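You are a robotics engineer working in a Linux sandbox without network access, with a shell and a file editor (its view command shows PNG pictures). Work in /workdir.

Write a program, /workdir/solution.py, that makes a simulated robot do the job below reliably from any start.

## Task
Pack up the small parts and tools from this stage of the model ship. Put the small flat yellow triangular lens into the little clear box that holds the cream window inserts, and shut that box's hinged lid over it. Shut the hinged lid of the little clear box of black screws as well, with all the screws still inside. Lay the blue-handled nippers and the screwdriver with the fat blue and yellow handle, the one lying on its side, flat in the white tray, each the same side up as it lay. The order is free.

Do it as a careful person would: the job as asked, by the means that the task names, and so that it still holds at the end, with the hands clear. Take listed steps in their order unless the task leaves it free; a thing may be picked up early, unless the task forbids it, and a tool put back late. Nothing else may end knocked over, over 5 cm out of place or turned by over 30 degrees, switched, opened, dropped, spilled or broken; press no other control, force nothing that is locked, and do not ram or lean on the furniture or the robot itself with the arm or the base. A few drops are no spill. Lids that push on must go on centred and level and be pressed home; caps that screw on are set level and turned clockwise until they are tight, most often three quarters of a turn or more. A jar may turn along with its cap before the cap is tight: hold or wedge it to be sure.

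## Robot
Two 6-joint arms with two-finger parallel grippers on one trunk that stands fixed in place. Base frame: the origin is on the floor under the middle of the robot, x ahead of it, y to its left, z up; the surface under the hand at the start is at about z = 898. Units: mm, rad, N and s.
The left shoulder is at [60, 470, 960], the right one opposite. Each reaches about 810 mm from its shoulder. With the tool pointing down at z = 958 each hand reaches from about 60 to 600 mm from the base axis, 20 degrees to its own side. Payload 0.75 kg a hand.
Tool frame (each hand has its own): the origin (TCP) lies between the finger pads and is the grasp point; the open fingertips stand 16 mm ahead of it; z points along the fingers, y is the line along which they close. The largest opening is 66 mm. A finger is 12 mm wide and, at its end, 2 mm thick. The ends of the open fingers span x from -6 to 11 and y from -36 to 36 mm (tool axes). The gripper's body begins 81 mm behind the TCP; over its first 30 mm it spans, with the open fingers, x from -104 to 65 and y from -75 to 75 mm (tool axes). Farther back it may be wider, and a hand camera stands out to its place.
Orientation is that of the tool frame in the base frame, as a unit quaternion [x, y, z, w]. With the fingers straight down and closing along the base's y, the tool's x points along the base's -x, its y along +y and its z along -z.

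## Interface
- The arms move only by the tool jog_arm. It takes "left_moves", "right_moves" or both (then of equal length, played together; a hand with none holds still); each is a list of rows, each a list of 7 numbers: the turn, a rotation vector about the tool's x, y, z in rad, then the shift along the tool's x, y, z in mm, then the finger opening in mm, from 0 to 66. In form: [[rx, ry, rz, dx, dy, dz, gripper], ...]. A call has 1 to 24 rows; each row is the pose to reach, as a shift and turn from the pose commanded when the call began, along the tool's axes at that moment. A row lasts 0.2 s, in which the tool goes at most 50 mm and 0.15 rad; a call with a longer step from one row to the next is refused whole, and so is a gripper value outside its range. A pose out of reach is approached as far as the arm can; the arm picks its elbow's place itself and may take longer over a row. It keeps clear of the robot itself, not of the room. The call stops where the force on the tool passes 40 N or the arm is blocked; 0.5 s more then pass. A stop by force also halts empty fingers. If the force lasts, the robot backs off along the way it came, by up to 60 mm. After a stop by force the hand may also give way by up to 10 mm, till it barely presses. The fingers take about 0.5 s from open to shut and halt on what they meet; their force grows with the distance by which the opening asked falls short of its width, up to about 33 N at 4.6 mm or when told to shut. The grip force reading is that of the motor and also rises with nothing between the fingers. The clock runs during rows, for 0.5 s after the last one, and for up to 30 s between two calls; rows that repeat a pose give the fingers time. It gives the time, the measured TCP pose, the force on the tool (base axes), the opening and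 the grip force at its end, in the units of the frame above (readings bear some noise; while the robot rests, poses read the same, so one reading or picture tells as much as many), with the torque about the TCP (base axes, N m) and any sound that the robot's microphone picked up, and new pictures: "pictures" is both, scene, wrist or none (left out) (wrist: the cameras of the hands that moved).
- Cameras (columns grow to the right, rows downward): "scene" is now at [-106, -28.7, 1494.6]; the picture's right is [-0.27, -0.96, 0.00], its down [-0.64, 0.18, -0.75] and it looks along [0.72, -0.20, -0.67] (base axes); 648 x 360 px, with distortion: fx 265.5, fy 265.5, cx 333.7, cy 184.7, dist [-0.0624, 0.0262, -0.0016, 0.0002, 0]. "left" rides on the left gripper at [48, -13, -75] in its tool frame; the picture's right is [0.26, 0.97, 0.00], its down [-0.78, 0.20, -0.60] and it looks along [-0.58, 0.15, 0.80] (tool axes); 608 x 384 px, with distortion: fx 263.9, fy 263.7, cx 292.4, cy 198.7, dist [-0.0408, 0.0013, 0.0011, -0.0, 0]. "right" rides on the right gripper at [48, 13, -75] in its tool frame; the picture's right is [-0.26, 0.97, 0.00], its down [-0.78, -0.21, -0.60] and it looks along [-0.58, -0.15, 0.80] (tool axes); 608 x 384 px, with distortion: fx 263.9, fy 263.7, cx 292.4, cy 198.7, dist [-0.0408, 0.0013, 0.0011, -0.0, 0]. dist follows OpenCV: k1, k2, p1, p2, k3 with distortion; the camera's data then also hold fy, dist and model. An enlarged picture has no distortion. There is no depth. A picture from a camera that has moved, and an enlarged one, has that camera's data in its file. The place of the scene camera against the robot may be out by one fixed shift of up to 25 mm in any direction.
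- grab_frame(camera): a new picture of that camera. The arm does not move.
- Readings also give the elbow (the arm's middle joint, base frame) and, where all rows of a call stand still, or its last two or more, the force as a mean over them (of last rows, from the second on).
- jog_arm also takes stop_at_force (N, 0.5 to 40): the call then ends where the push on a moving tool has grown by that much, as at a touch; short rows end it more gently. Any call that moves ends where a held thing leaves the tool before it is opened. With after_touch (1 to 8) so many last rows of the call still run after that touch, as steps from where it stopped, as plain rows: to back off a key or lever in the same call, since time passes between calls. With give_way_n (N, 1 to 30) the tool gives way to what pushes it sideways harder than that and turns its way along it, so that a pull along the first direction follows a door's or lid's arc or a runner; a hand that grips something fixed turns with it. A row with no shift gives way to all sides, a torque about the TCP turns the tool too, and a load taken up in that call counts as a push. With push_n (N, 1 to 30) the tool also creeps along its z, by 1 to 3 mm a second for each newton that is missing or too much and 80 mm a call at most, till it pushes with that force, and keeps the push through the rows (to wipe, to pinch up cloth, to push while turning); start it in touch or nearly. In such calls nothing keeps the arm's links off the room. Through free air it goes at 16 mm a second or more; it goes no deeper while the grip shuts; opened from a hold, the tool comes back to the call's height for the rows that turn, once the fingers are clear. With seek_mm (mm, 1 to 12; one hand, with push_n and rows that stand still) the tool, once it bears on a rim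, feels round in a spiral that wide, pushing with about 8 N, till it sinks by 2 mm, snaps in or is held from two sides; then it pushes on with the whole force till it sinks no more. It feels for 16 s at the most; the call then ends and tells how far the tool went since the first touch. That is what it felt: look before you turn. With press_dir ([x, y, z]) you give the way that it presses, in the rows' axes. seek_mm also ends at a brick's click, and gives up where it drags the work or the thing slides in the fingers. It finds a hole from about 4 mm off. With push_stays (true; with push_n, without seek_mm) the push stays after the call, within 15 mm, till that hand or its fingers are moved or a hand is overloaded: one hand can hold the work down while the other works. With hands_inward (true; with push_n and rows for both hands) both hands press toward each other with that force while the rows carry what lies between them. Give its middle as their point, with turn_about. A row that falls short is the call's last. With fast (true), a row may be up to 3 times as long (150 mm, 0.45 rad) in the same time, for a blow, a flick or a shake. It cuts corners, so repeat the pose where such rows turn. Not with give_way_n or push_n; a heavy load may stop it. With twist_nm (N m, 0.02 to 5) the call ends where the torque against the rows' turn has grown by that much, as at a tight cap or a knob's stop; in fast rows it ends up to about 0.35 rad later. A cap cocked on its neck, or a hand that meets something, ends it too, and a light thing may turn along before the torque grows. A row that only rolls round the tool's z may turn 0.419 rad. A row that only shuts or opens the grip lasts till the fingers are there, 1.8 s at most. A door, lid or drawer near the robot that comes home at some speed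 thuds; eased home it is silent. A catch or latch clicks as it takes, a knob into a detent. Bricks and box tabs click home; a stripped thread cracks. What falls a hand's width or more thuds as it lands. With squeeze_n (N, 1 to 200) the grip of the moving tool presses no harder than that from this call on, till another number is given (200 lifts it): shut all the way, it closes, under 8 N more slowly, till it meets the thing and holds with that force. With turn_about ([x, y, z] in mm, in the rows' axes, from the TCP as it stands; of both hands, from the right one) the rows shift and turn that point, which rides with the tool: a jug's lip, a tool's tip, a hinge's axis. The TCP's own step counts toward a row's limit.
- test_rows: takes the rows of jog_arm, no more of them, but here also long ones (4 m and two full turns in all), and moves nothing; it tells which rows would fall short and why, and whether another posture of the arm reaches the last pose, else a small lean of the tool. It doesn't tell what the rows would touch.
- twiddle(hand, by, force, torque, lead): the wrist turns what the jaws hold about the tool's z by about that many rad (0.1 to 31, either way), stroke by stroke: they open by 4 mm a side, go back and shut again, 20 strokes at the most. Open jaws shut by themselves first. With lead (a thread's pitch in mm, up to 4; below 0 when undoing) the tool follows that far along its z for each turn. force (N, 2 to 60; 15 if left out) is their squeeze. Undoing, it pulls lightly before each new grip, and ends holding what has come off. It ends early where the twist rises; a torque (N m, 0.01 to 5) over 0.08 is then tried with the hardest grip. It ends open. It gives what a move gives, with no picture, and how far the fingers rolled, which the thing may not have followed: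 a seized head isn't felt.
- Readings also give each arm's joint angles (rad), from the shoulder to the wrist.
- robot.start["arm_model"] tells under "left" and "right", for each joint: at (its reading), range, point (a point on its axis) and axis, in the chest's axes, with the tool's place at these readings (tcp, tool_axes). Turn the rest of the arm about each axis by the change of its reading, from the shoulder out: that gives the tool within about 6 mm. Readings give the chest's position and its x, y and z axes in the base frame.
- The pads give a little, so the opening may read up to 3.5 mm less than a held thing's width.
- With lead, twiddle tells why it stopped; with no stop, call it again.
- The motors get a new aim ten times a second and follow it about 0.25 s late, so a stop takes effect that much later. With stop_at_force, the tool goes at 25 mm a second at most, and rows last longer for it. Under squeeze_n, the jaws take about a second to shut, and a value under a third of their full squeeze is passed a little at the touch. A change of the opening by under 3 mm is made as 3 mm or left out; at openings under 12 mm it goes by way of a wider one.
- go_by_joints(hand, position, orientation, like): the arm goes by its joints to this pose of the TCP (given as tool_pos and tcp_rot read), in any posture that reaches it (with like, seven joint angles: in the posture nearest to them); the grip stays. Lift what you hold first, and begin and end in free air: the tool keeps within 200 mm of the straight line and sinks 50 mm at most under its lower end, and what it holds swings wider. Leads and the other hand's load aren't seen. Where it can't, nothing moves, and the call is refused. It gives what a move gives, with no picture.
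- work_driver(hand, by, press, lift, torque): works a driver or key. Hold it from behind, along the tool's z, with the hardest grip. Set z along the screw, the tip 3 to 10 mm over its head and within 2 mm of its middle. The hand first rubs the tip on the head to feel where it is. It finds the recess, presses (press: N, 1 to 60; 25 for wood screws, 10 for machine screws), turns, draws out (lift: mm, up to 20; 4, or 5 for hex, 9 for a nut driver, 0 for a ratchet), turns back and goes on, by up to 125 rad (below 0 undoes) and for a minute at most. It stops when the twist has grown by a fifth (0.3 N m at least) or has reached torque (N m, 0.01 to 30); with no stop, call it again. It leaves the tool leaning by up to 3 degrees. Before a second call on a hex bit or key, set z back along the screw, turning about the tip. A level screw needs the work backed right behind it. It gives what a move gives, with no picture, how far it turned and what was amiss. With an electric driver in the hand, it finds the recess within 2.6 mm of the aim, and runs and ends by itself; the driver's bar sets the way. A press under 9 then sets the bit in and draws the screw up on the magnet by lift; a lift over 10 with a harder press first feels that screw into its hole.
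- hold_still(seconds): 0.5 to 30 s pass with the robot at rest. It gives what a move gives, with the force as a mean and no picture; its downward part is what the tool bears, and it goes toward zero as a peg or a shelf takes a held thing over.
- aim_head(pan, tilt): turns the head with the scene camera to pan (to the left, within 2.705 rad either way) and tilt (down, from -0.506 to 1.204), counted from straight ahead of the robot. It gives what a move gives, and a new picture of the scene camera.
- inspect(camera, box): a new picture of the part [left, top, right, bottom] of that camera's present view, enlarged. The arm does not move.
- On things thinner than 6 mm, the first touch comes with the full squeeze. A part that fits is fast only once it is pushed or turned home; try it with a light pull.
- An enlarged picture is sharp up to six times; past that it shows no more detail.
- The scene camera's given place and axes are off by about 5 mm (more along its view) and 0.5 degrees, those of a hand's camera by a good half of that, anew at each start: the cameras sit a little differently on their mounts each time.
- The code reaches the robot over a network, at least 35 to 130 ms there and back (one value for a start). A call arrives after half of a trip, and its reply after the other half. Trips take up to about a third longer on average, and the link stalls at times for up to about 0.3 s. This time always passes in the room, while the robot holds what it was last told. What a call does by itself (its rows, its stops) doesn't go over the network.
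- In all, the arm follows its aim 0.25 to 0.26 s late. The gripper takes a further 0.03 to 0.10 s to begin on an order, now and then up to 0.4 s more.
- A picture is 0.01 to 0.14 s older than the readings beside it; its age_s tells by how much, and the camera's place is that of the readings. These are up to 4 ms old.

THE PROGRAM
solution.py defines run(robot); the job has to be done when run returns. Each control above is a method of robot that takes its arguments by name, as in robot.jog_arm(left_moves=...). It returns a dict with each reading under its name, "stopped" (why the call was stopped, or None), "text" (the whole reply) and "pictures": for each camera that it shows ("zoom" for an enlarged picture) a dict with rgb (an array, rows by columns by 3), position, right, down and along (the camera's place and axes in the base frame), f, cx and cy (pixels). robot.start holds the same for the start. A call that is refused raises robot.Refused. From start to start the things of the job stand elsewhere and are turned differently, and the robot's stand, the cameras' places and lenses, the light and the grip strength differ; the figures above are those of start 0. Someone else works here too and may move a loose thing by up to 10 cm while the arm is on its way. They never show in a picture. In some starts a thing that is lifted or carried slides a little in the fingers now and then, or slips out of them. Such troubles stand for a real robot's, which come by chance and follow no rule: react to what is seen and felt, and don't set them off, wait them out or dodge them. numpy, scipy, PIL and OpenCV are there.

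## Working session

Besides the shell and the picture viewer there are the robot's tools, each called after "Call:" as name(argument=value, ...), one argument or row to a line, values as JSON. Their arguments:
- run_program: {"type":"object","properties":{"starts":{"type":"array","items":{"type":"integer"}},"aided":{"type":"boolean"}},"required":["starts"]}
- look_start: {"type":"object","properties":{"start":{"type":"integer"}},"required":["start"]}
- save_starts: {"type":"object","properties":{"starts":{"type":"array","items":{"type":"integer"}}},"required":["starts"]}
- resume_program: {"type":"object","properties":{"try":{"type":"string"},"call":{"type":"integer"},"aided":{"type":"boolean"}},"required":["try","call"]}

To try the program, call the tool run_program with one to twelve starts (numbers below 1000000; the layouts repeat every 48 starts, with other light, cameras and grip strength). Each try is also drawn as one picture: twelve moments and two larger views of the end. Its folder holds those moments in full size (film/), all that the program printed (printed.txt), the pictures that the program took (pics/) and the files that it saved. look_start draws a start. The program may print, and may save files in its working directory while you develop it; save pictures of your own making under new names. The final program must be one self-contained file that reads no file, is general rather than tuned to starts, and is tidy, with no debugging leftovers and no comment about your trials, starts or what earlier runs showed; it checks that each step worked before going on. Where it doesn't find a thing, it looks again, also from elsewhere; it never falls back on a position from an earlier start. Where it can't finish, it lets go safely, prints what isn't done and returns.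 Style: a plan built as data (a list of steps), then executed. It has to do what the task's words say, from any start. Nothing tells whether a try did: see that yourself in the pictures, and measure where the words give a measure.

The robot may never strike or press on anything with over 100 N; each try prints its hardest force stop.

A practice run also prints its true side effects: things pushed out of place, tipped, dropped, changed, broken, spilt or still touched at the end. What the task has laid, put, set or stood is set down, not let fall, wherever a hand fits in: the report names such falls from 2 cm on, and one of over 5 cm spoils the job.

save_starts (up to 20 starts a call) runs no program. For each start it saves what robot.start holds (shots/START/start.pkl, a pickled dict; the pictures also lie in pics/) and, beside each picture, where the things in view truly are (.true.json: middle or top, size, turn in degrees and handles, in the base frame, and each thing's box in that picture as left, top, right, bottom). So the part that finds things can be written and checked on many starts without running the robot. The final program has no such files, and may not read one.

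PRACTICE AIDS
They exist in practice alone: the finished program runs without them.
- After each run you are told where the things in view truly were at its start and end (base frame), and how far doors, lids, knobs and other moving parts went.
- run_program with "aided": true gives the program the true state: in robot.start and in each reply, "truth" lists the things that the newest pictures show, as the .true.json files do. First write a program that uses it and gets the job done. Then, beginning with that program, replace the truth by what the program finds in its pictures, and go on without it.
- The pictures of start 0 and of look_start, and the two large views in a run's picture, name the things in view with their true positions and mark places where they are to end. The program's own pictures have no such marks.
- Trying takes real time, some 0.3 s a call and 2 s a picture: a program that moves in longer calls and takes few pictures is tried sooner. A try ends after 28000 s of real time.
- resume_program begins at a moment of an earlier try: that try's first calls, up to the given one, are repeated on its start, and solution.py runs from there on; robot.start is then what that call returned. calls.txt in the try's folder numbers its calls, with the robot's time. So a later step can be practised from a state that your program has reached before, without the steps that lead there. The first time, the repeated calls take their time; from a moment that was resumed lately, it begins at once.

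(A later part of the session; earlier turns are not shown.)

View /workdir/v/a.png

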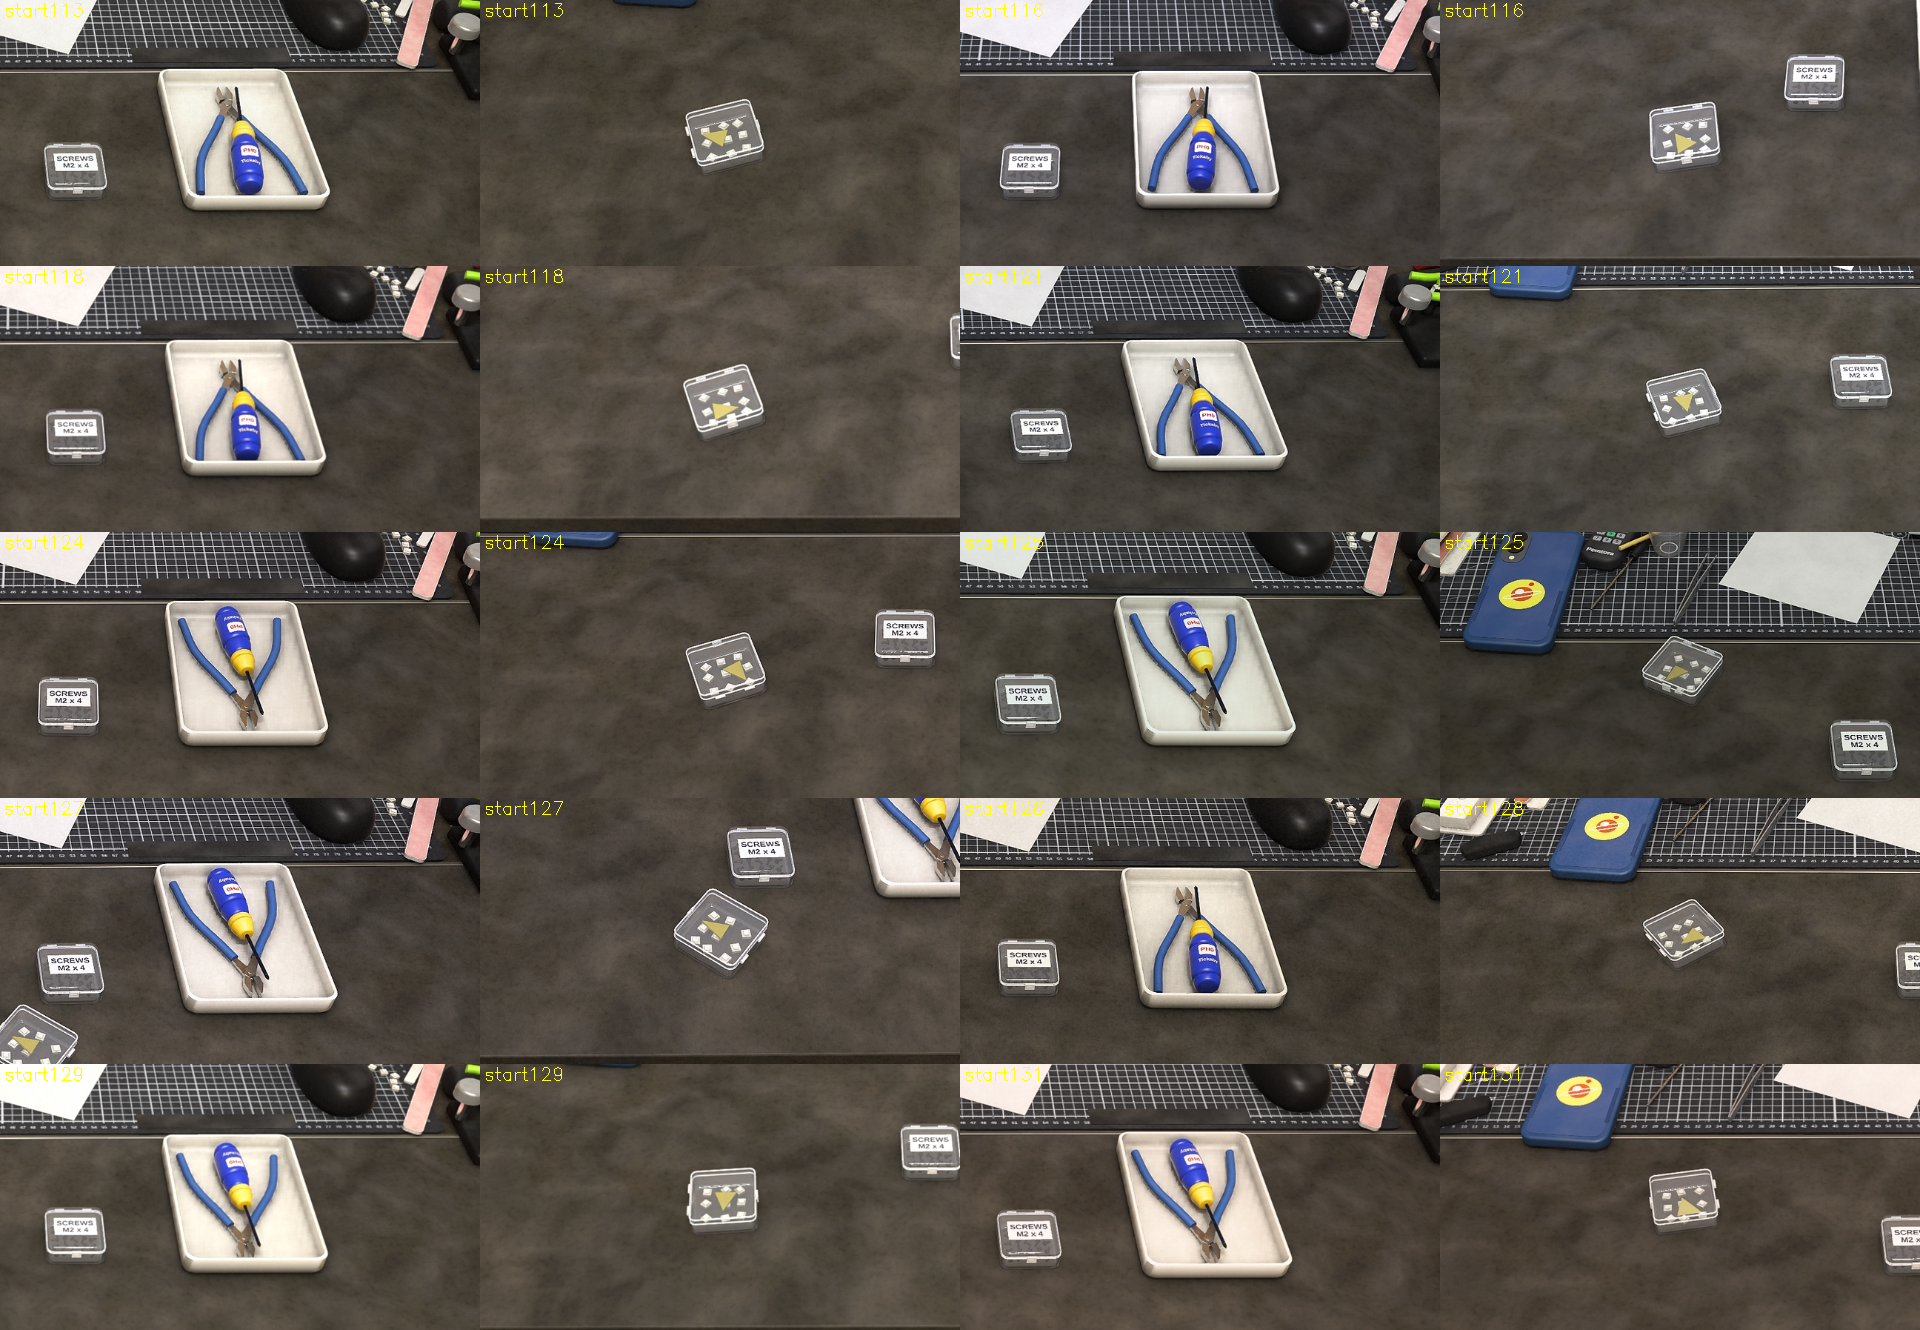

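Call:
run_program(
  starts=[36,37,38,39,40,41,42,43,44,45,46,47],
)

```text
start 36: the program ran to its end; ended at 409 s after 239 calls; force stops 0; side effects: none; picture: runs/030_start36/film.png
truly, at the start (base frame, mm): yellow lens middle [335.0, 170.0, 898.0], turned 65.0 degrees; window box middle [484.0, 45.0, 905.0], turned 142.0 degrees; window box lid middle [460.0, 14.0, 939.0], turned to 105.0 degrees (shut 0.0, open 150.0); screw box lid middle [477.0, -110.0, 938.0], turned to 105.0 degrees (shut 0.0, open 178.0); sprue nippers middle [538.0, -118.0, 901.0], turned -90.0 degrees; parts tray top [480.0, -260.0, 900.0], turned 0.0 degrees; cross-head screwdriver middle [371.0, -170.0, 910.0], turned -17.0 degrees; screw box middle [440.0, -110.0, 905.0], turned -90.0 degrees; window insert middle [464.0, 43.0, 903.0], turned -44.0 degrees; window insert middle [473.0, 56.0, 903.0], turned -90.0 degrees; window insert middle [481.0, 64.0, 903.0], turned -94.0 degrees; window insert middle [473.0, 34.0, 903.0], turned -79.0 degrees; window insert middle [485.0, 46.0, 903.0], turned -129.0 degrees; window insert middle [492.0, 57.0, 903.0], turned -43.0 degrees; window insert middle [486.0, 25.0, 903.0], turned -85.0 degrees; nipper handle middle [493.0, -128.0, 901.0], turned to -0.0 degrees (shut 0.0, open 16.0)
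truly, at the end (base frame, mm): yellow lens middle [482.0, 57.0, 905.0], turned 132.0 degrees; window box middle [485.0, 52.0, 905.0], turned 140.0 degrees; window box lid middle [485.0, 52.0, 916.0], turned to -0.0 degrees (shut 0.0, open 150.0); screw box lid middle [438.0, -110.0, 917.0], turned to -0.0 degrees (shut 0.0, open 178.0); sprue nippers middle [480.0, -281.0, 905.0], turned -180.0 degrees; parts tray top [479.0, -262.0, 900.0], turned 0.0 degrees; cross-head screwdriver middle [475.0, -266.0, 914.0], turned -6.0 degrees; bridge deck middle [398.0, 613.0, 907.0], turned -90.0 degrees; parts tray middle [479.0, -262.0, 907.0], turned 0.0 degrees; nipper handle middle [470.0, -236.0, 905.0], turned to -0.0 degrees (shut 0.0, open 16.0); small screw middle [422.0, -126.0, 903.0], turned 139.0 degrees; water bottle cap middle [400.0, 810.0, 1051.0], turned -90.0 degrees; small screw middle [431.0, -126.0, 903.0], turned -31.0 degrees; small screw middle [422.0, -118.0, 903.0], turned -78.0 degrees; small screw middle [439.0, -126.0, 903.0], turned -60.0 degrees; small screw middle [430.0, -118.0, 903.0], turned 148.0 degrees
truly, parts that move: window box lid turns from 0 (shut) to 150 (open) degrees: 105 at the start, -0 to 105 on the way, -0 at the end; screw box lid turns from 0 (shut) to 178 (open) degrees: 105 at the start, -0 to 105 on the way, -0 at the end; nipper handle turns from 0 (shut) to 16 (open) degrees: -0 at the start, -0 to -0 on the way, -0 at the end; work light key slides from 0 (shut) to 1 (open) mm: -0 at the start, -0 to -0 on the way, -0 at the end; tweezers leg turns from 0 (shut) to 5 (open) degrees: -0 at the start, -0 to -0 on the way, -0 at the end

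start 37: the program ran to its end; ended at 400 s after 229 calls; force stops 0; side effects: none; picture: runs/030_start37/film.png
truly, at the start (base frame, mm): yellow lens middle [449.0, 102.0, 898.0], turned 19.0 degrees; window box middle [331.0, 132.0, 905.0], turned -76.0 degrees; window box lid middle [368.0, 141.0, 939.0], turned to 105.0 degrees (shut 0.0, open 150.0); screw box lid middle [427.0, -60.0, 938.0], turned to 105.0 degrees (shut 0.0, open 178.0); sprue nippers middle [510.0, -80.0, 902.0], turned -90.0 degrees; parts tray top [430.0, -210.0, 900.0], turned 0.0 degrees; cross-head screwdriver middle [321.0, -120.0, 910.0], turned -17.0 degrees; window insert middle [322.0, 115.0, 903.0], turned 47.0 degrees; window insert middle [317.0, 127.0, 903.0], turned 98.0 degrees; window insert middle [333.0, 117.0, 903.0], turned 51.0 degrees; window insert middle [314.0, 141.0, 903.0], turned 91.0 degrees; window insert middle [330.0, 131.0, 903.0], turned 12.0 degrees; window insert middle [326.0, 146.0, 903.0], turned 27.0 degrees; window insert middle [348.0, 121.0, 903.0], turned 97.0 degrees; window insert middle [346.0, 134.0, 903.0], turned 62.0 degrees; window insert middle [342.0, 149.0, 903.0], turned 56.0 degrees
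truly, at the end (base frame, mm): yellow lens middle [330.0, 124.0, 905.0], turned -116.0 degrees; window box middle [329.0, 129.0, 905.0], turned -76.0 degrees; window box lid middle [329.0, 129.0, 916.0], turned to -0.0 degrees (shut 0.0, open 150.0); screw box lid middle [388.0, -60.0, 917.0], turned to -0.0 degrees (shut 0.0, open 178.0); sprue nippers middle [428.0, -229.0, 905.0], turned -180.0 degrees; parts tray top [431.0, -208.0, 900.0], turned 0.0 degrees; cross-head screwdriver middle [423.0, -212.0, 914.0], turned -6.0 degrees; port frame screw middle [254.0, -686.0, 913.0], turned to 0.0 degrees (shut 0.0, open 3240.0); bridge deck middle [348.0, 663.0, 907.0], turned -90.0 degrees; window insert middle [324.0, 144.0, 903.0], turned 27.0 degrees; window insert middle [313.0, 139.0, 903.0], turned 92.0 degrees; window insert middle [340.0, 147.0, 903.0], turned 57.0 degrees; parts tray middle [431.0, -208.0, 907.0], turned 0.0 degrees; window insert middle [316.0, 125.0, 903.0], turned 99.0 degrees; window insert middle [344.0, 131.0, 903.0], turned 63.0 degrees; metal ship frame middle [335.0, -730.0, 903.0], turned -90.0 degrees
truly, parts that move: window box lid turns from 0 (shut) to 150 (open) degrees: 105 at the start, -0 to 105 on the way, -0 at the end; screw box lid turns from 0 (shut) to 178 (open) degrees: 105 at the start, -0 to 105 on the way, -0 at the end; nipper handle turns from 0 (shut) to 16 (open) degrees: -0 at the start, -0 to -0 on the way, -0 at the end; tweezers leg turns from 0 (shut) to 5 (open) degrees: -0 at the start, -0 to -0 on the way, -0 at the end; port frame screw turns from 0 (shut) to 3240 (open) degrees: 0 at the start, 0 to 0 on the way, 0 at the end

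start 38: the program ran to its end; ended at 413 s after 269 calls; force stops 0; side effects: none; picture: runs/030_start38/film.png
truly, at the start (base frame, mm): yellow lens middle [364.0, 30.0, 898.0], turned 106.0 degrees; window box middle [372.0, 206.0, 905.0], turned 86.0 degrees; window box lid middle [334.0, 209.0, 939.0], turned to 105.0 degrees (shut 0.0, open 150.0); screw box lid middle [427.0, -60.0, 938.0], turned to 105.0 degrees (shut 0.0, open 178.0); sprue nippers middle [473.0, -4.0, 901.0], turned 75.0 degrees; parts tray top [430.0, -210.0, 900.0], turned 0.0 degrees; cross-head screwdriver middle [321.0, -120.0, 910.0], turned -17.0 degrees; window insert middle [357.0, 193.0, 903.0], turned -142.0 degrees; window insert middle [357.0, 209.0, 903.0], turned -135.0 degrees; window insert middle [372.0, 191.0, 903.0], turned -171.0 degrees; window insert middle [359.0, 221.0, 903.0], turned -100.0 degrees; window insert middle [374.0, 206.0, 903.0], turned 175.0 degrees; window insert middle [385.0, 192.0, 903.0], turned -106.0 degrees; window insert middle [375.0, 221.0, 903.0], turned -146.0 degrees; window insert middle [387.0, 206.0, 903.0], turned -99.0 degrees; small screw middle [373.0, -76.0, 903.0], turned 139.0 degrees
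truly, at the end (base frame, mm): yellow lens middle [370.0, 210.0, 905.0], turned -175.0 degrees; window box middle [375.0, 205.0, 905.0], turned 86.0 degrees; window box lid middle [375.0, 205.0, 916.0], turned to -0.0 degrees (shut 0.0, open 150.0); screw box lid middle [386.0, -60.0, 917.0], turned to -0.0 degrees (shut 0.0, open 178.0); sprue nippers middle [428.0, -192.0, 905.0], turned 0.0 degrees; parts tray top [428.0, -214.0, 900.0], turned 0.0 degrees; cross-head screwdriver middle [433.0, -216.0, 914.0], turned -173.0 degrees; port frame screw middle [254.0, -686.0, 913.0], turned to 0.0 degrees (shut 0.0, open 3240.0); window insert middle [361.0, 222.0, 903.0], turned -98.0 degrees; window insert middle [377.0, 223.0, 903.0], turned -149.0 degrees; window insert middle [360.0, 208.0, 903.0], turned -135.0 degrees; bridge deck middle [348.0, 663.0, 907.0], turned -90.0 degrees; window insert middle [388.0, 219.0, 903.0], turned -150.0 degrees; window insert middle [376.0, 205.0, 903.0], turned 175.0 degrees; window insert middle [359.0, 192.0, 903.0], turned -141.0 degrees; window insert middle [389.0, 206.0, 903.0], turned -99.0 degrees
truly, parts that move: window box lid turns from 0 (shut) to 150 (open) degrees: 105 at the start, -0 to 105 on the way, -0 at the end; screw box lid turns from 0 (shut) to 178 (open) degrees: 105 at the start, -0 to 105 on the way, -0 at the end; lamp remote key slides from 0 (shut) to 1 (open) mm: -0 at the start, -0 to -0 on the way, -0 at the end; tweezers leg turns from 0 (shut) to 5 (open) degrees: -0 at the start, -0 to -0 on the way, -0 at the end; nipper handle turns from 0 (shut) to 16 (open) degrees: -0 at the start, -0 to -0 on the way, -0 at the end; port frame screw turns from 0 (shut) to 3240 (open) degrees: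 0 at the start, 0 to 0 on the way, 0 at the end

start 39: the program ran to its end; ended at 687 s after 412 calls; force stops 0; side effects: none; picture: runs/030_start39/film.png
truly, at the start (base frame, mm): yellow lens middle [377.0, 143.0, 898.0], turned 103.0 degrees; window box middle [492.0, 11.0, 905.0], turned 74.0 degrees; window box lid middle [455.0, 21.0, 939.0], turned to 105.0 degrees (shut 0.0, open 150.0); screw box lid middle [527.0, -60.0, 938.0], turned to 105.0 degrees (shut 0.0, open 178.0); sprue nippers middle [569.0, -56.0, 901.0], turned 92.0 degrees; parts tray top [530.0, -210.0, 900.0], turned 0.0 degrees; cross-head screwdriver middle [421.0, -120.0, 910.0], turned -17.0 degrees; window insert middle [494.0, 11.0, 903.0], turned 163.0 degrees; window insert middle [489.0, -4.0, 903.0], turned 178.0 degrees; screw box middle [490.0, -60.0, 905.0], turned -90.0 degrees; window insert middle [506.0, 8.0, 903.0], turned -111.0 degrees; window insert middle [502.0, -6.0, 903.0], turned -118.0 degrees; parts tray middle [530.0, -210.0, 907.0], turned 0.0 degrees; nipper handle middle [614.0, -45.0, 903.0], turned to -0.0 degrees (shut 0.0, open 16.0); strip of black tape middle [649.0, -211.0, 900.0], turned -90.0 degrees
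truly, at the end (base frame, mm): yellow lens middle [500.0, 6.0, 903.0], turned -68.0 degrees; window box middle [492.0, 12.0, 905.0], turned 74.0 degrees; window box lid middle [492.0, 12.0, 916.0], turned to -0.0 degrees (shut 0.0, open 150.0); screw box lid middle [483.0, -63.0, 917.0], turned to -0.0 degrees (shut 0.0, open 178.0); sprue nippers middle [530.0, -187.0, 905.0], turned 0.0 degrees; parts tray top [532.0, -207.0, 900.0], turned 0.0 degrees; cross-head screwdriver middle [535.0, -210.0, 914.0], turned -173.0 degrees; bridge deck middle [448.0, 663.0, 907.0], turned -90.0 degrees; metal ship frame middle [435.0, -730.0, 903.0], turned -90.0 degrees; nipper handle middle [539.0, -233.0, 905.0], turned to -0.0 degrees (shut 0.0, open 16.0); parts tray middle [532.0, -207.0, 907.0], turned 0.0 degrees
truly, parts that move: window box lid turns from 0 (shut) to 150 (open) degrees: 105 at the start, -0 to 105 on the way, -0 at the end; screw box lid turns from 0 (shut) to 178 (open) degrees: 105 at the start, -0 to 105 on the way, -0 at the end; nipper handle turns from 0 (shut) to 16 (open) degrees: -0 at the start, -0 to -0 on the way, -0 at the end; tweezers leg turns from 0 (shut) to 5 (open) degrees: -0 at the start, -0 to -0 on the way, -0 at the end
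put the lens in the box of inserts: the yellow lens isn't where it was
lay the nippers in the tray: the tray isn't where it was

start 40: the program ran to its end; ended at 455 s after 268 calls; force stops 0; side effects: none; picture: runs/030_start40/film.png
truly, at the start (base frame, mm): yellow lens middle [393.0, 89.0, 898.0], turned 54.0 degrees; window box middle [460.0, 208.0, 905.0], turned -141.0 degrees; window box lid middle [484.0, 178.0, 939.0], turned to 105.0 degrees (shut 0.0, open 150.0); screw box lid middle [477.0, -60.0, 938.0], turned to 105.0 degrees (shut 0.0, open 178.0); sprue nippers middle [538.0, -57.0, 902.0], turned 124.0 degrees; parts tray top [480.0, -210.0, 900.0], turned 0.0 degrees; cross-head screwdriver middle [371.0, -120.0, 910.0], turned -17.0 degrees; screw box middle [440.0, -60.0, 905.0], turned -90.0 degrees; window insert middle [441.0, 209.0, 903.0], turned -18.0 degrees; window insert middle [450.0, 218.0, 903.0], turned 33.0 degrees; window insert middle [459.0, 209.0, 903.0], turned -53.0 degrees; window insert middle [468.0, 195.0, 903.0], turned -3.0 degrees; window insert middle [471.0, 218.0, 903.0], turned -38.0 degrees; parts tray middle [480.0, -210.0, 907.0], turned 0.0 degrees; window insert middle [480.0, 205.0, 903.0], turned -9.0 degrees; nipper handle middle [570.0, -24.0, 902.0], turned to -0.0 degrees (shut 0.0, open 16.0)
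truly, at the end (base frame, mm): yellow lens middle [452.0, 206.0, 904.0], turned -122.0 degrees; window box middle [460.0, 209.0, 905.0], turned -141.0 degrees; window box lid middle [460.0, 209.0, 916.0], turned to -0.0 degrees (shut 0.0, open 150.0); screw box lid middle [437.0, -60.0, 917.0], turned to -0.0 degrees (shut 0.0, open 178.0); sprue nippers middle [482.0, -230.0, 905.0], turned -179.0 degrees; parts tray top [481.0, -211.0, 900.0], turned 0.0 degrees; cross-head screwdriver middle [478.0, -213.0, 914.0], turned -5.0 degrees; bridge deck middle [398.0, 663.0, 907.0], turned -90.0 degrees; window insert middle [441.0, 210.0, 903.0], turned -17.0 degrees; window insert middle [450.0, 220.0, 903.0], turned 34.0 degrees; window insert middle [462.0, 228.0, 903.0], turned 27.0 degrees; window insert middle [446.0, 201.0, 903.0], turned -13.0 degrees; window insert middle [459.0, 210.0, 903.0], turned -52.0 degrees; window insert middle [448.0, 195.0, 905.0], turned 71.0 degrees; window insert middle [471.0, 220.0, 903.0], turned -38.0 degrees; parts tray middle [481.0, -211.0, 907.0], turned 0.0 degrees
truly, parts that move: window box lid turns from 0 (shut) to 150 (open) degrees: 105 at the start, -0 to 105 on the way, -0 at the end; screw box lid turns from 0 (shut) to 178 (open) degrees: 105 at the start, -0 to 105 on the way, -0 at the end; nipper handle turns from 0 (shut) to 16 (open) degrees: -0 at the start, -0 to -0 on the way, -0 at the end; lamp remote key slides from 0 (shut) to 1 (open) mm: -0 at the start, -0 to -0 on the way, -0 at the end; tweezers leg turns from 0 (shut) to 5 (open) degrees: -0 at the start, -0 to -0 on the way, -0 at the end
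put the lens in the box of inserts: the left hand was held up: stopped in row 13 (left hand): the held thing left the tool; the commanded pose is now the measured one

start 41: the program ran to its end; ended at 397 s after 225 calls; force stops 0; side effects: none; picture: runs/030_start41/film.png
truly, at the start (base frame, mm): yellow lens middle [292.0, 64.0, 898.0], turned 116.0 degrees; window box middle [390.0, 118.0, 905.0], turned -177.0 degrees; window box lid middle [392.0, 79.0, 939.0], turned to 105.0 degrees (shut 0.0, open 150.0); screw box lid middle [427.0, -10.0, 938.0], turned to 105.0 degrees (shut 0.0, open 178.0); sprue nippers middle [510.0, -30.0, 902.0], turned -90.0 degrees; parts tray top [430.0, -160.0, 900.0], turned 0.0 degrees; cross-head screwdriver middle [321.0, -70.0, 910.0], turned -17.0 degrees; screw box middle [390.0, -10.0, 905.0], turned -90.0 degrees; window insert middle [375.0, 130.0, 903.0], turned -53.0 degrees; window insert middle [375.0, 119.0, 903.0], turned -49.0 degrees; window insert middle [388.0, 132.0, 903.0], turned -2.0 degrees; window insert middle [390.0, 119.0, 903.0], turned -88.0 degrees; window insert middle [376.0, 103.0, 903.0], turned -3.0 degrees; window insert middle [402.0, 133.0, 903.0], turned -9.0 degrees; window insert middle [389.0, 103.0, 903.0], turned -38.0 degrees; window insert middle [405.0, 120.0, 903.0], turned -73.0 degrees
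truly, at the end (base frame, mm): yellow lens middle [383.0, 123.0, 905.0], turned 139.0 degrees; window box middle [389.0, 121.0, 905.0], turned -176.0 degrees; window box lid middle [389.0, 121.0, 916.0], turned to -0.0 degrees (shut 0.0, open 150.0); screw box lid middle [386.0, -11.0, 917.0], turned to -0.0 degrees (shut 0.0, open 178.0); sprue nippers middle [429.0, -181.0, 905.0], turned 180.0 degrees; parts tray top [429.0, -162.0, 900.0], turned 0.0 degrees; cross-head screwdriver middle [425.0, -164.0, 914.0], turned -7.0 degrees; port frame screw middle [254.0, -636.0, 913.0], turned to 0.0 degrees (shut 0.0, open 3240.0); metal ship frame middle [335.0, -680.0, 903.0], turned -90.0 degrees; starboard frame screw middle [254.0, -724.0, 913.0], turned to 0.0 degrees (shut 0.0, open 3240.0); bridge deck middle [348.0, 713.0, 907.0], turned -90.0 degrees; model holder stand middle [560.0, -442.0, 930.0], turned -90.0 degrees; pipette middle [543.0, 508.0, 905.0], turned 8.0 degrees; window insert middle [374.0, 133.0, 903.0], turned -53.0 degrees; parts tray middle [429.0, -162.0, 907.0], turned 0.0 degrees; window insert middle [387.0, 135.0, 903.0], turned -2.0 degrees
truly, parts that move: window box lid turns from 0 (shut) to 150 (open) degrees: 105 at the start, -0 to 105 on the way, -0 at the end; screw box lid turns from 0 (shut) to 178 (open) degrees: 105 at the start, -0 to 105 on the way, -0 at the end; nipper handle turns from 0 (shut) to 16 (open) degrees: -0 at the start, -0 to -0 on the way, -0 at the end; work light key slides from 0 (shut) to 1 (open) mm: -0 at the start, -0 to -0 on the way, -0 at the end; tweezers leg turns from 0 (shut) to 5 (open) degrees: -0 at the start, -0 to -0 on the way, -0 at the end; port frame screw turns from 0 (shut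) to 3240 (open) degrees: 0 at the start, 0 to 0 on the way, 0 at the end; starboard frame screw turns from 0 (shut) to 3240 (open) degrees: 0 at the start, 0 to 0 on the way, 0 at the end

start 42: the program ran to its end; ended at 403 s after 223 calls; force stops 0; side effects: none; picture: runs/030_start42/film.png
truly, at the start (base frame, mm): yellow lens middle [321.0, 197.0, 898.0], turned -42.0 degrees; window box middle [411.0, 93.0, 905.0], turned 33.0 degrees; window box lid middle [390.0, 125.0, 939.0], turned to 105.0 degrees (shut 0.0, open 150.0); screw box lid middle [477.0, -10.0, 938.0], turned to 105.0 degrees (shut 0.0, open 178.0); sprue nippers middle [560.0, -30.0, 902.0], turned -90.0 degrees; parts tray top [480.0, -160.0, 900.0], turned 0.0 degrees; cross-head screwdriver middle [371.0, -70.0, 910.0], turned -17.0 degrees; window insert middle [391.0, 97.0, 903.0], turned 166.0 degrees; window insert middle [399.0, 83.0, 903.0], turned 137.0 degrees; window insert middle [404.0, 106.0, 903.0], turned 172.0 degrees; window insert middle [408.0, 74.0, 903.0], turned -159.0 degrees; window insert middle [412.0, 92.0, 903.0], turned 122.0 degrees; window insert middle [415.0, 113.0, 903.0], turned -153.0 degrees; window insert middle [420.0, 82.0, 903.0], turned -152.0 degrees; window insert middle [425.0, 100.0, 903.0], turned 161.0 degrees; window insert middle [430.0, 90.0, 903.0], turned 157.0 degrees
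truly, at the end (base frame, mm): yellow lens middle [415.0, 86.0, 905.0], turned -60.0 degrees; window box middle [413.0, 90.0, 905.0], turned 34.0 degrees; window box lid middle [413.0, 90.0, 916.0], turned to -0.0 degrees (shut 0.0, open 150.0); screw box lid middle [430.0, -12.0, 917.0], turned to -0.0 degrees (shut 0.0, open 178.0); sprue nippers middle [476.0, -181.0, 905.0], turned -180.0 degrees; parts tray top [479.0, -162.0, 900.0], turned 0.0 degrees; cross-head screwdriver middle [472.0, -163.0, 915.0], turned -11.0 degrees; metal ship frame middle [385.0, -680.0, 903.0], turned -90.0 degrees; bridge deck middle [398.0, 713.0, 907.0], turned -90.0 degrees; model holder stand middle [610.0, -442.0, 930.0], turned -90.0 degrees; window insert middle [406.0, 104.0, 903.0], turned 172.0 degrees; parts tray middle [479.0, -162.0, 907.0], turned 0.0 degrees; window insert middle [417.0, 110.0, 903.0], turned -152.0 degrees; window insert middle [393.0, 95.0, 903.0], turned 166.0 degrees; pipette middle [593.0, 508.0, 905.0], turned 8.0 degrees; nipper handle middle [467.0, -135.0, 905.0], turned to -0.0 degrees (shut 0.0, open 16.0)
truly, parts that move: window box lid turns from 0 (shut) to 150 (open) degrees: 105 at the start, -0 to 105 on the way, -0 at the end; screw box lid turns from 0 (shut) to 178 (open) degrees: 105 at the start, -0 to 105 on the way, -0 at the end; work light key slides from 0 (shut) to 1 (open) mm: -0 at the start, -0 to -0 on the way, -0 at the end; nipper handle turns from 0 (shut) to 16 (open) degrees: -0 at the start, -0 to -0 on the way, -0 at the end

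start 43: the program ran to its end; ended at 430 s after 240 calls; force stops 0; side effects: none; picture: runs/030_start43/film.png
truly, at the start (base frame, mm): yellow lens middle [296.0, 17.0, 898.0], turned 133.0 degrees; window box middle [441.0, 191.0, 905.0], turned 112.0 degrees; window box lid middle [405.0, 177.0, 939.0], turned to 105.0 degrees (shut 0.0, open 150.0); screw box lid middle [477.0, -60.0, 938.0], turned to 105.0 degrees (shut 0.0, open 178.0); sprue nippers middle [560.0, -80.0, 902.0], turned -90.0 degrees; parts tray top [480.0, -210.0, 900.0], turned 0.0 degrees; cross-head screwdriver middle [371.0, -120.0, 910.0], turned -17.0 degrees; window insert middle [437.0, 206.0, 903.0], turned -120.0 degrees; window insert middle [442.0, 192.0, 903.0], turned -159.0 degrees; window insert middle [448.0, 209.0, 903.0], turned -124.0 degrees; window insert middle [454.0, 198.0, 903.0], turned -73.0 degrees; window insert middle [459.0, 184.0, 903.0], turned -80.0 degrees; screw box middle [440.0, -60.0, 905.0], turned -90.0 degrees; parts tray middle [480.0, -210.0, 907.0], turned 0.0 degrees; nipper handle middle [515.0, -89.0, 901.0], turned to -0.0 degrees (shut 0.0, open 16.0); tweezers middle [646.0, 80.0, 905.0], turned -21.0 degrees
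truly, at the end (base frame, mm): yellow lens middle [439.0, 187.0, 905.0], turned 128.0 degrees; window box middle [443.0, 191.0, 905.0], turned 112.0 degrees; window box lid middle [443.0, 190.0, 916.0], turned to -0.0 degrees (shut 0.0, open 150.0); screw box lid middle [438.0, -61.0, 917.0], turned to -0.0 degrees (shut 0.0, open 178.0); sprue nippers middle [479.0, -229.0, 905.0], turned 179.0 degrees; parts tray top [480.0, -210.0, 900.0], turned 0.0 degrees; cross-head screwdriver middle [476.0, -212.0, 915.0], turned -7.0 degrees; bridge deck middle [398.0, 663.0, 907.0], turned -90.0 degrees; window insert middle [424.0, 199.0, 903.0], turned -74.0 degrees; window insert middle [438.0, 205.0, 903.0], turned -121.0 degrees; window insert middle [449.0, 209.0, 903.0], turned -125.0 degrees; window insert middle [428.0, 186.0, 903.0], turned -110.0 degrees; window insert middle [444.0, 191.0, 903.0], turned -159.0 degrees; window insert middle [455.0, 197.0, 903.0], turned -74.0 degrees; window insert middle [434.0, 172.0, 903.0], turned -116.0 degrees; metal ship frame middle [385.0, -730.0, 903.0], turned -90.0 degrees
truly, parts that move: window box lid turns from 0 (shut) to 150 (open) degrees: 105 at the start, -0 to 105 on the way, -0 at the end; screw box lid turns from 0 (shut) to 178 (open) degrees: 105 at the start, -0 to 105 on the way, -0 at the end; nipper handle turns from 0 (shut) to 16 (open) degrees: -0 at the start, -0 to -0 on the way, -0 at the end; tweezers leg turns from 0 (shut) to 5 (open) degrees: -0 at the start, -0 to -0 on the way, -0 at the end
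lay the nippers in the tray: the right hand was held up: stopped in row 1 (right hand): the held thing left the tool; the commanded pose is now the measured one

start 44: the program ran to its end; ended at 392 s after 228 calls; force stops 0; side effects: none; picture: runs/030_start44/film.png
truly, at the start (base frame, mm): yellow lens middle [282.0, 44.0, 898.0], turned 43.0 degrees; window box middle [367.0, 164.0, 905.0], turned -143.0 degrees; window box lid middle [390.0, 133.0, 939.0], turned to 105.0 degrees (shut 0.0, open 150.0); screw box lid middle [477.0, -60.0, 938.0], turned to 105.0 degrees (shut 0.0, open 178.0); sprue nippers middle [560.0, -80.0, 902.0], turned -90.0 degrees; parts tray top [480.0, -210.0, 900.0], turned 0.0 degrees; cross-head screwdriver middle [371.0, -120.0, 910.0], turned -17.0 degrees; window insert middle [348.0, 166.0, 903.0], turned -19.0 degrees; window insert middle [354.0, 156.0, 903.0], turned -15.0 degrees; window insert middle [364.0, 144.0, 903.0], turned 31.0 degrees; window insert middle [357.0, 175.0, 903.0], turned 32.0 degrees; window insert middle [366.0, 165.0, 903.0], turned -54.0 degrees; window insert middle [375.0, 151.0, 903.0], turned -4.0 degrees; window insert middle [369.0, 183.0, 903.0], turned 25.0 degrees; window insert middle [378.0, 174.0, 903.0], turned -40.0 degrees; window insert middle [387.0, 161.0, 903.0], turned -11.0 degrees
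truly, at the end (base frame, mm): yellow lens middle [358.0, 168.0, 905.0], turned 153.0 degrees; window box middle [365.0, 167.0, 905.0], turned -143.0 degrees; window box lid middle [365.0, 166.0, 916.0], turned to -0.0 degrees (shut 0.0, open 150.0); screw box lid middle [436.0, -61.0, 917.0], turned to -0.0 degrees (shut 0.0, open 178.0); sprue nippers middle [477.0, -229.0, 905.0], turned -179.0 degrees; parts tray top [479.0, -212.0, 900.0], turned 0.0 degrees; cross-head screwdriver middle [473.0, -211.0, 914.0], turned -6.0 degrees; window insert middle [368.0, 185.0, 903.0], turned 25.0 degrees; bridge deck middle [398.0, 663.0, 907.0], turned -90.0 degrees; window insert middle [356.0, 177.0, 903.0], turned 31.0 degrees; window insert middle [346.0, 168.0, 903.0], turned -20.0 degrees; window insert middle [377.0, 176.0, 903.0], turned -40.0 degrees; window insert middle [352.0, 158.0, 903.0], turned -16.0 degrees; window insert middle [385.0, 163.0, 903.0], turned -11.0 degrees; window insert middle [373.0, 153.0, 903.0], turned -5.0 degrees; window insert middle [362.0, 146.0, 903.0], turned 31.0 degrees
truly, parts that move: window box lid turns from 0 (shut) to 150 (open) degrees: 105 at the start, -0 to 105 on the way, -0 at the end; screw box lid turns from 0 (shut) to 178 (open) degrees: 105 at the start, -0 to 105 on the way, -0 at the end; nipper handle turns from 0 (shut) to 16 (open) degrees: -0 at the start, -0 to -0 on the way, -0 at the end; tweezers leg turns from 0 (shut) to 5 (open) degrees: -0 at the start, -0 to -0 on the way, -0 at the end

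start 45: the program ran to its end; ended at 536 s after 347 calls; force stops 0; side effects: none; picture: runs/030_start45/film.png
truly, at the start (base frame, mm): yellow lens middle [459.0, 96.0, 898.0], turned -35.0 degrees; window box middle [364.0, 201.0, 905.0], turned -41.0 degrees; window box lid middle [389.0, 230.0, 939.0], turned to 105.0 degrees (shut 0.0, open 150.0); screw box lid middle [477.0, -10.0, 938.0], turned to 105.0 degrees (shut 0.0, open 178.0); sprue nippers middle [537.0, 80.0, 901.0], turned 104.0 degrees; parts tray top [480.0, -160.0, 900.0], turned 0.0 degrees; cross-head screwdriver middle [371.0, -70.0, 910.0], turned -17.0 degrees; window insert middle [345.0, 199.0, 903.0], turned 127.0 degrees; window insert middle [356.0, 189.0, 903.0], turned 134.0 degrees; window insert middle [352.0, 210.0, 903.0], turned 63.0 degrees; window insert middle [363.0, 200.0, 903.0], turned 48.0 degrees; window insert middle [366.0, 182.0, 903.0], turned 83.0 degrees; window insert middle [363.0, 221.0, 903.0], turned 92.0 degrees; window insert middle [375.0, 190.0, 903.0], turned 87.0 degrees; window insert middle [375.0, 211.0, 903.0], turned 98.0 degrees; window insert middle [384.0, 202.0, 903.0], turned 133.0 degrees
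truly, at the end (base frame, mm): window box middle [362.0, 199.0, 905.0], turned -41.0 degrees; window box lid middle [362.0, 199.0, 916.0], turned to -0.0 degrees (shut 0.0, open 150.0); screw box lid middle [434.0, -12.0, 917.0], turned to -0.0 degrees (shut 0.0, open 178.0); sprue nippers middle [480.0, -142.0, 905.0], turned 2.0 degrees; parts tray top [480.0, -161.0, 900.0], turned 0.0 degrees; cross-head screwdriver middle [485.0, -165.0, 914.0], turned -172.0 degrees; metal ship frame middle [385.0, -680.0, 903.0], turned -90.0 degrees; bridge deck middle [398.0, 713.0, 907.0], turned -90.0 degrees; nipper handle middle [490.0, -188.0, 905.0], turned to -0.0 degrees (shut 0.0, open 16.0); model holder stand middle [610.0, -442.0, 930.0], turned -90.0 degrees; parts tray middle [480.0, -161.0, 907.0], turned 0.0 degrees; cable clip middle [607.0, 405.0, 906.0], turned -62.0 degrees
truly, parts that move: window box lid turns from 0 (shut) to 150 (open) degrees: 105 at the start, -0 to 105 on the way, -0 at the end; screw box lid turns from 0 (shut) to 178 (open) degrees: 105 at the start, -0 to 105 on the way, -0 at the end; nipper handle turns from 0 (shut) to 16 (open) degrees: -0 at the start, -0 to -0 on the way, -0 at the end; tweezers leg turns from 0 (shut) to 5 (open) degrees: -0 at the start, -0 to -0 on the way, -0 at the end
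lay the nippers in the tray: the nippers isn't where it was

start 46: the program ran to its end; ended at 506 s after 283 calls; force stops 0; side effects: none; picture: runs/030_start46/film.png
truly, at the start (base frame, mm): yellow lens middle [319.0, 135.0, 898.0], turned 130.0 degrees; window box middle [386.0, 54.0, 905.0], turned 97.0 degrees; window box lid middle [348.0, 49.0, 939.0], turned to 105.0 degrees (shut 0.0, open 150.0); screw box lid middle [477.0, -60.0, 938.0], turned to 105.0 degrees (shut 0.0, open 178.0); sprue nippers middle [549.0, -31.0, 902.0], turned 74.0 degrees; parts tray top [480.0, -210.0, 900.0], turned 0.0 degrees; cross-head screwdriver middle [371.0, -120.0, 910.0], turned -17.0 degrees; screw box middle [440.0, -60.0, 905.0], turned -90.0 degrees; parts tray middle [480.0, -210.0, 907.0], turned 0.0 degrees; window insert middle [370.0, 67.0, 903.0], turned -89.0 degrees; window insert middle [371.0, 54.0, 903.0], turned -124.0 degrees; window insert middle [386.0, 69.0, 903.0], turned -135.0 degrees; window insert middle [373.0, 38.0, 903.0], turned -131.0 degrees; window insert middle [387.0, 55.0, 903.0], turned -174.0 degrees; window insert middle [397.0, 70.0, 903.0], turned -139.0 degrees; window insert middle [389.0, 39.0, 903.0], turned -160.0 degrees
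truly, at the end (base frame, mm): yellow lens middle [387.0, 64.0, 903.0], turned 47.0 degrees; window box middle [387.0, 53.0, 905.0], turned 96.0 degrees; window box lid middle [386.0, 53.0, 916.0], turned to -0.0 degrees (shut 0.0, open 150.0); screw box lid middle [439.0, -59.0, 917.0], turned to -0.0 degrees (shut 0.0, open 178.0); sprue nippers middle [480.0, -189.0, 905.0], turned 0.0 degrees; parts tray top [481.0, -208.0, 900.0], turned 0.0 degrees; cross-head screwdriver middle [485.0, -214.0, 915.0], turned -176.0 degrees; bridge deck middle [398.0, 663.0, 907.0], turned -90.0 degrees; nipper handle middle [490.0, -235.0, 905.0], turned to -0.0 degrees (shut 0.0, open 16.0); parts tray middle [481.0, -208.0, 907.0], turned 0.0 degrees; metal ship frame middle [385.0, -730.0, 903.0], turned -90.0 degrees; model holder stand middle [610.0, -492.0, 930.0], turned -90.0 degrees; pipette middle [593.0, 458.0, 905.0], turned 8.0 degrees; white charging plug middle [577.0, 519.0, 900.0], turned 180.0 degrees
truly, parts that move: window box lid turns from 0 (shut) to 150 (open) degrees: 105 at the start, -0 to 105 on the way, -0 at the end; screw box lid turns from 0 (shut) to 178 (open) degrees: 105 at the start, -0 to 105 on the way, -0 at the end; nipper handle turns from 0 (shut) to 16 (open) degrees: -0 at the start, -0 to -0 on the way, -0 at the end; tweezers leg turns from 0 (shut) to 5 (open) degrees: -0 at the start, -0 to -0 on the way, -0 at the end
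lay the nippers in the tray: the tray isn't where it was

start 47: the program ran to its end; ended at 513 s after 290 calls; force stops 0; side effects: none; picture: runs/030_start47/film.png
truly, at the start (base frame, mm): yellow lens middle [385.0, 63.0, 898.0], turned 108.0 degrees; window box middle [358.0, 208.0, 905.0], turned -3.0 degrees; window box lid middle [360.0, 246.0, 939.0], turned to 105.0 degrees (shut 0.0, open 150.0); screw box lid middle [427.0, -10.0, 938.0], turned to 105.0 degrees (shut 0.0, open 178.0); sprue nippers middle [482.0, 115.0, 901.0], turned 108.0 degrees; parts tray top [430.0, -160.0, 900.0], turned 0.0 degrees; cross-head screwdriver middle [321.0, -70.0, 910.0], turned -17.0 degrees; window insert middle [344.0, 195.0, 903.0], turned 164.0 degrees; window insert middle [343.0, 208.0, 903.0], turned 100.0 degrees; window insert middle [358.0, 193.0, 903.0], turned 171.0 degrees; window insert middle [358.0, 206.0, 903.0], turned 85.0 degrees; window insert middle [345.0, 223.0, 903.0], turned 129.0 degrees; window insert middle [372.0, 194.0, 903.0], turned 120.0 degrees; window insert middle [361.0, 223.0, 903.0], turned 135.0 degrees; window insert middle [373.0, 205.0, 903.0], turned 124.0 degrees; window insert middle [373.0, 221.0, 903.0], turned 170.0 degrees
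truly, at the end (base frame, mm): yellow lens middle [362.0, 202.0, 905.0], turned -158.0 degrees; window box middle [359.0, 204.0, 905.0], turned -3.0 degrees; window box lid middle [359.0, 205.0, 916.0], turned to -0.0 degrees (shut 0.0, open 150.0); screw box lid middle [386.0, -10.0, 917.0], turned to -0.0 degrees (shut 0.0, open 178.0); sprue nippers middle [431.0, -140.0, 905.0], turned 0.0 degrees; parts tray top [430.0, -160.0, 900.0], turned 0.0 degrees; cross-head screwdriver middle [435.0, -163.0, 914.0], turned -174.0 degrees; port frame screw middle [254.0, -636.0, 913.0], turned to 0.0 degrees (shut 0.0, open 3240.0); window insert middle [346.0, 220.0, 903.0], turned 129.0 degrees; window insert middle [362.0, 220.0, 903.0], turned 135.0 degrees; window insert middle [343.0, 205.0, 903.0], turned 100.0 degrees; window insert middle [374.0, 219.0, 903.0], turned 170.0 degrees; window insert middle [359.0, 203.0, 903.0], turned 85.0 degrees; window insert middle [345.0, 192.0, 903.0], turned 164.0 degrees; window insert middle [374.0, 203.0, 903.0], turned 124.0 degrees; window insert middle [359.0, 190.0, 903.0], turned 171.0 degrees
truly, parts that move: window box lid turns from 0 (shut) to 150 (open) degrees: 105 at the start, -0 to 105 on the way, -0 at the end; screw box lid turns from 0 (shut) to 178 (open) degrees: 105 at the start, -0 to 105 on the way, -0 at the end; nipper handle turns from 0 (shut) to 16 (open) degrees: -0 at the start, -0 to -0 on the way, -0 at the end; tweezers leg turns from 0 (shut) to 5 (open) degrees: -0 at the start, -0 to -0 on the way, -0 at the end; port frame screw turns from 0 (shut) to 3240 (open) degrees: 0 at the start, 0 to 0 on the way, 0 at the end
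lay the nippers in the tray: the right hand was held up: stopped in row 7 (right hand): the held thing left the tool; the commanded pose is now the measured one
```

```bash
cd /workdir && cmp solution.py final_029.py && echo same && cat t43.py && python3 t43.py 030; ls v | head; ls
```

```text
same
# end views of a clean run: the first two enlarged pictures of the last survey
import sys,glob,cv2,numpy as np,os
ims=[]
for run in sorted(glob.glob(f'runs/{sys.argv[1]}_start*'),key=lambda r:int(r.split('start')[1])):
    P=sorted(glob.glob(run+'/pics/*.png')+glob.glob(run+'/pics/*.jpg')); k=len(P)
    while k and 'zoom' in P[k-1]: k-=1
    last=P[k:]
    calls=[l.split() for l in open(run+'/calls.txt') if l[0].isdigit()]; n=0
    while calls[-1-n][-1]=='inspect': n+=1
    last=P[-n:]
    for p in (last+last)[:2]:
        im=cv2.resize(cv2.imread(p),(480,266)); cv2.putText(im,run.split('_')[1],(4,16),0,0.6,(0,255,255),1); ims.append(im)
while len(ims)%4: ims.append(ims[0]*0)
cv2.imwrite('v/a.png',np.vstack([np.hstack(ims[i:i+4]) for i in range(0,len(ims),4)]))
a.png
b.png
loc_006_start0.pkl
loc_006_start1.pkl
loc_006_start12.pkl
loc_006_start3.pkl
map.png
p0.txt
p1.txt
build.sh
build_drop.sh
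build_drop2.sh
build_pick.sh
dev.py
ed.py
exp
final_029.py
lag.pkl
last.sh
mont.py
pics
rep.py
runs
shots
solution.py
src
src_011
src_012
src_013
src_017
src_021
src_023
src_026
src_027
start0
summ.py
t1.py
t10.py
t11.py
t12.py
t13.py
t14.py
t15.py
t16.py
t17.py
t18.py
t19.py
t2.py
t20.py
t21.py
t22.py
t23.py
t24.py
t25.py
t26.py
t27.py
t3.py
t30.py
t31.py
t32.py
t33.py
t34.py
t35.py
t36.py
t37.py
t38.py
t39.py
t4.py
t40.py
t41.py
t42.py
t43.py
t5.py
t6.py
t7.py
t8.py
t9.py
v
```

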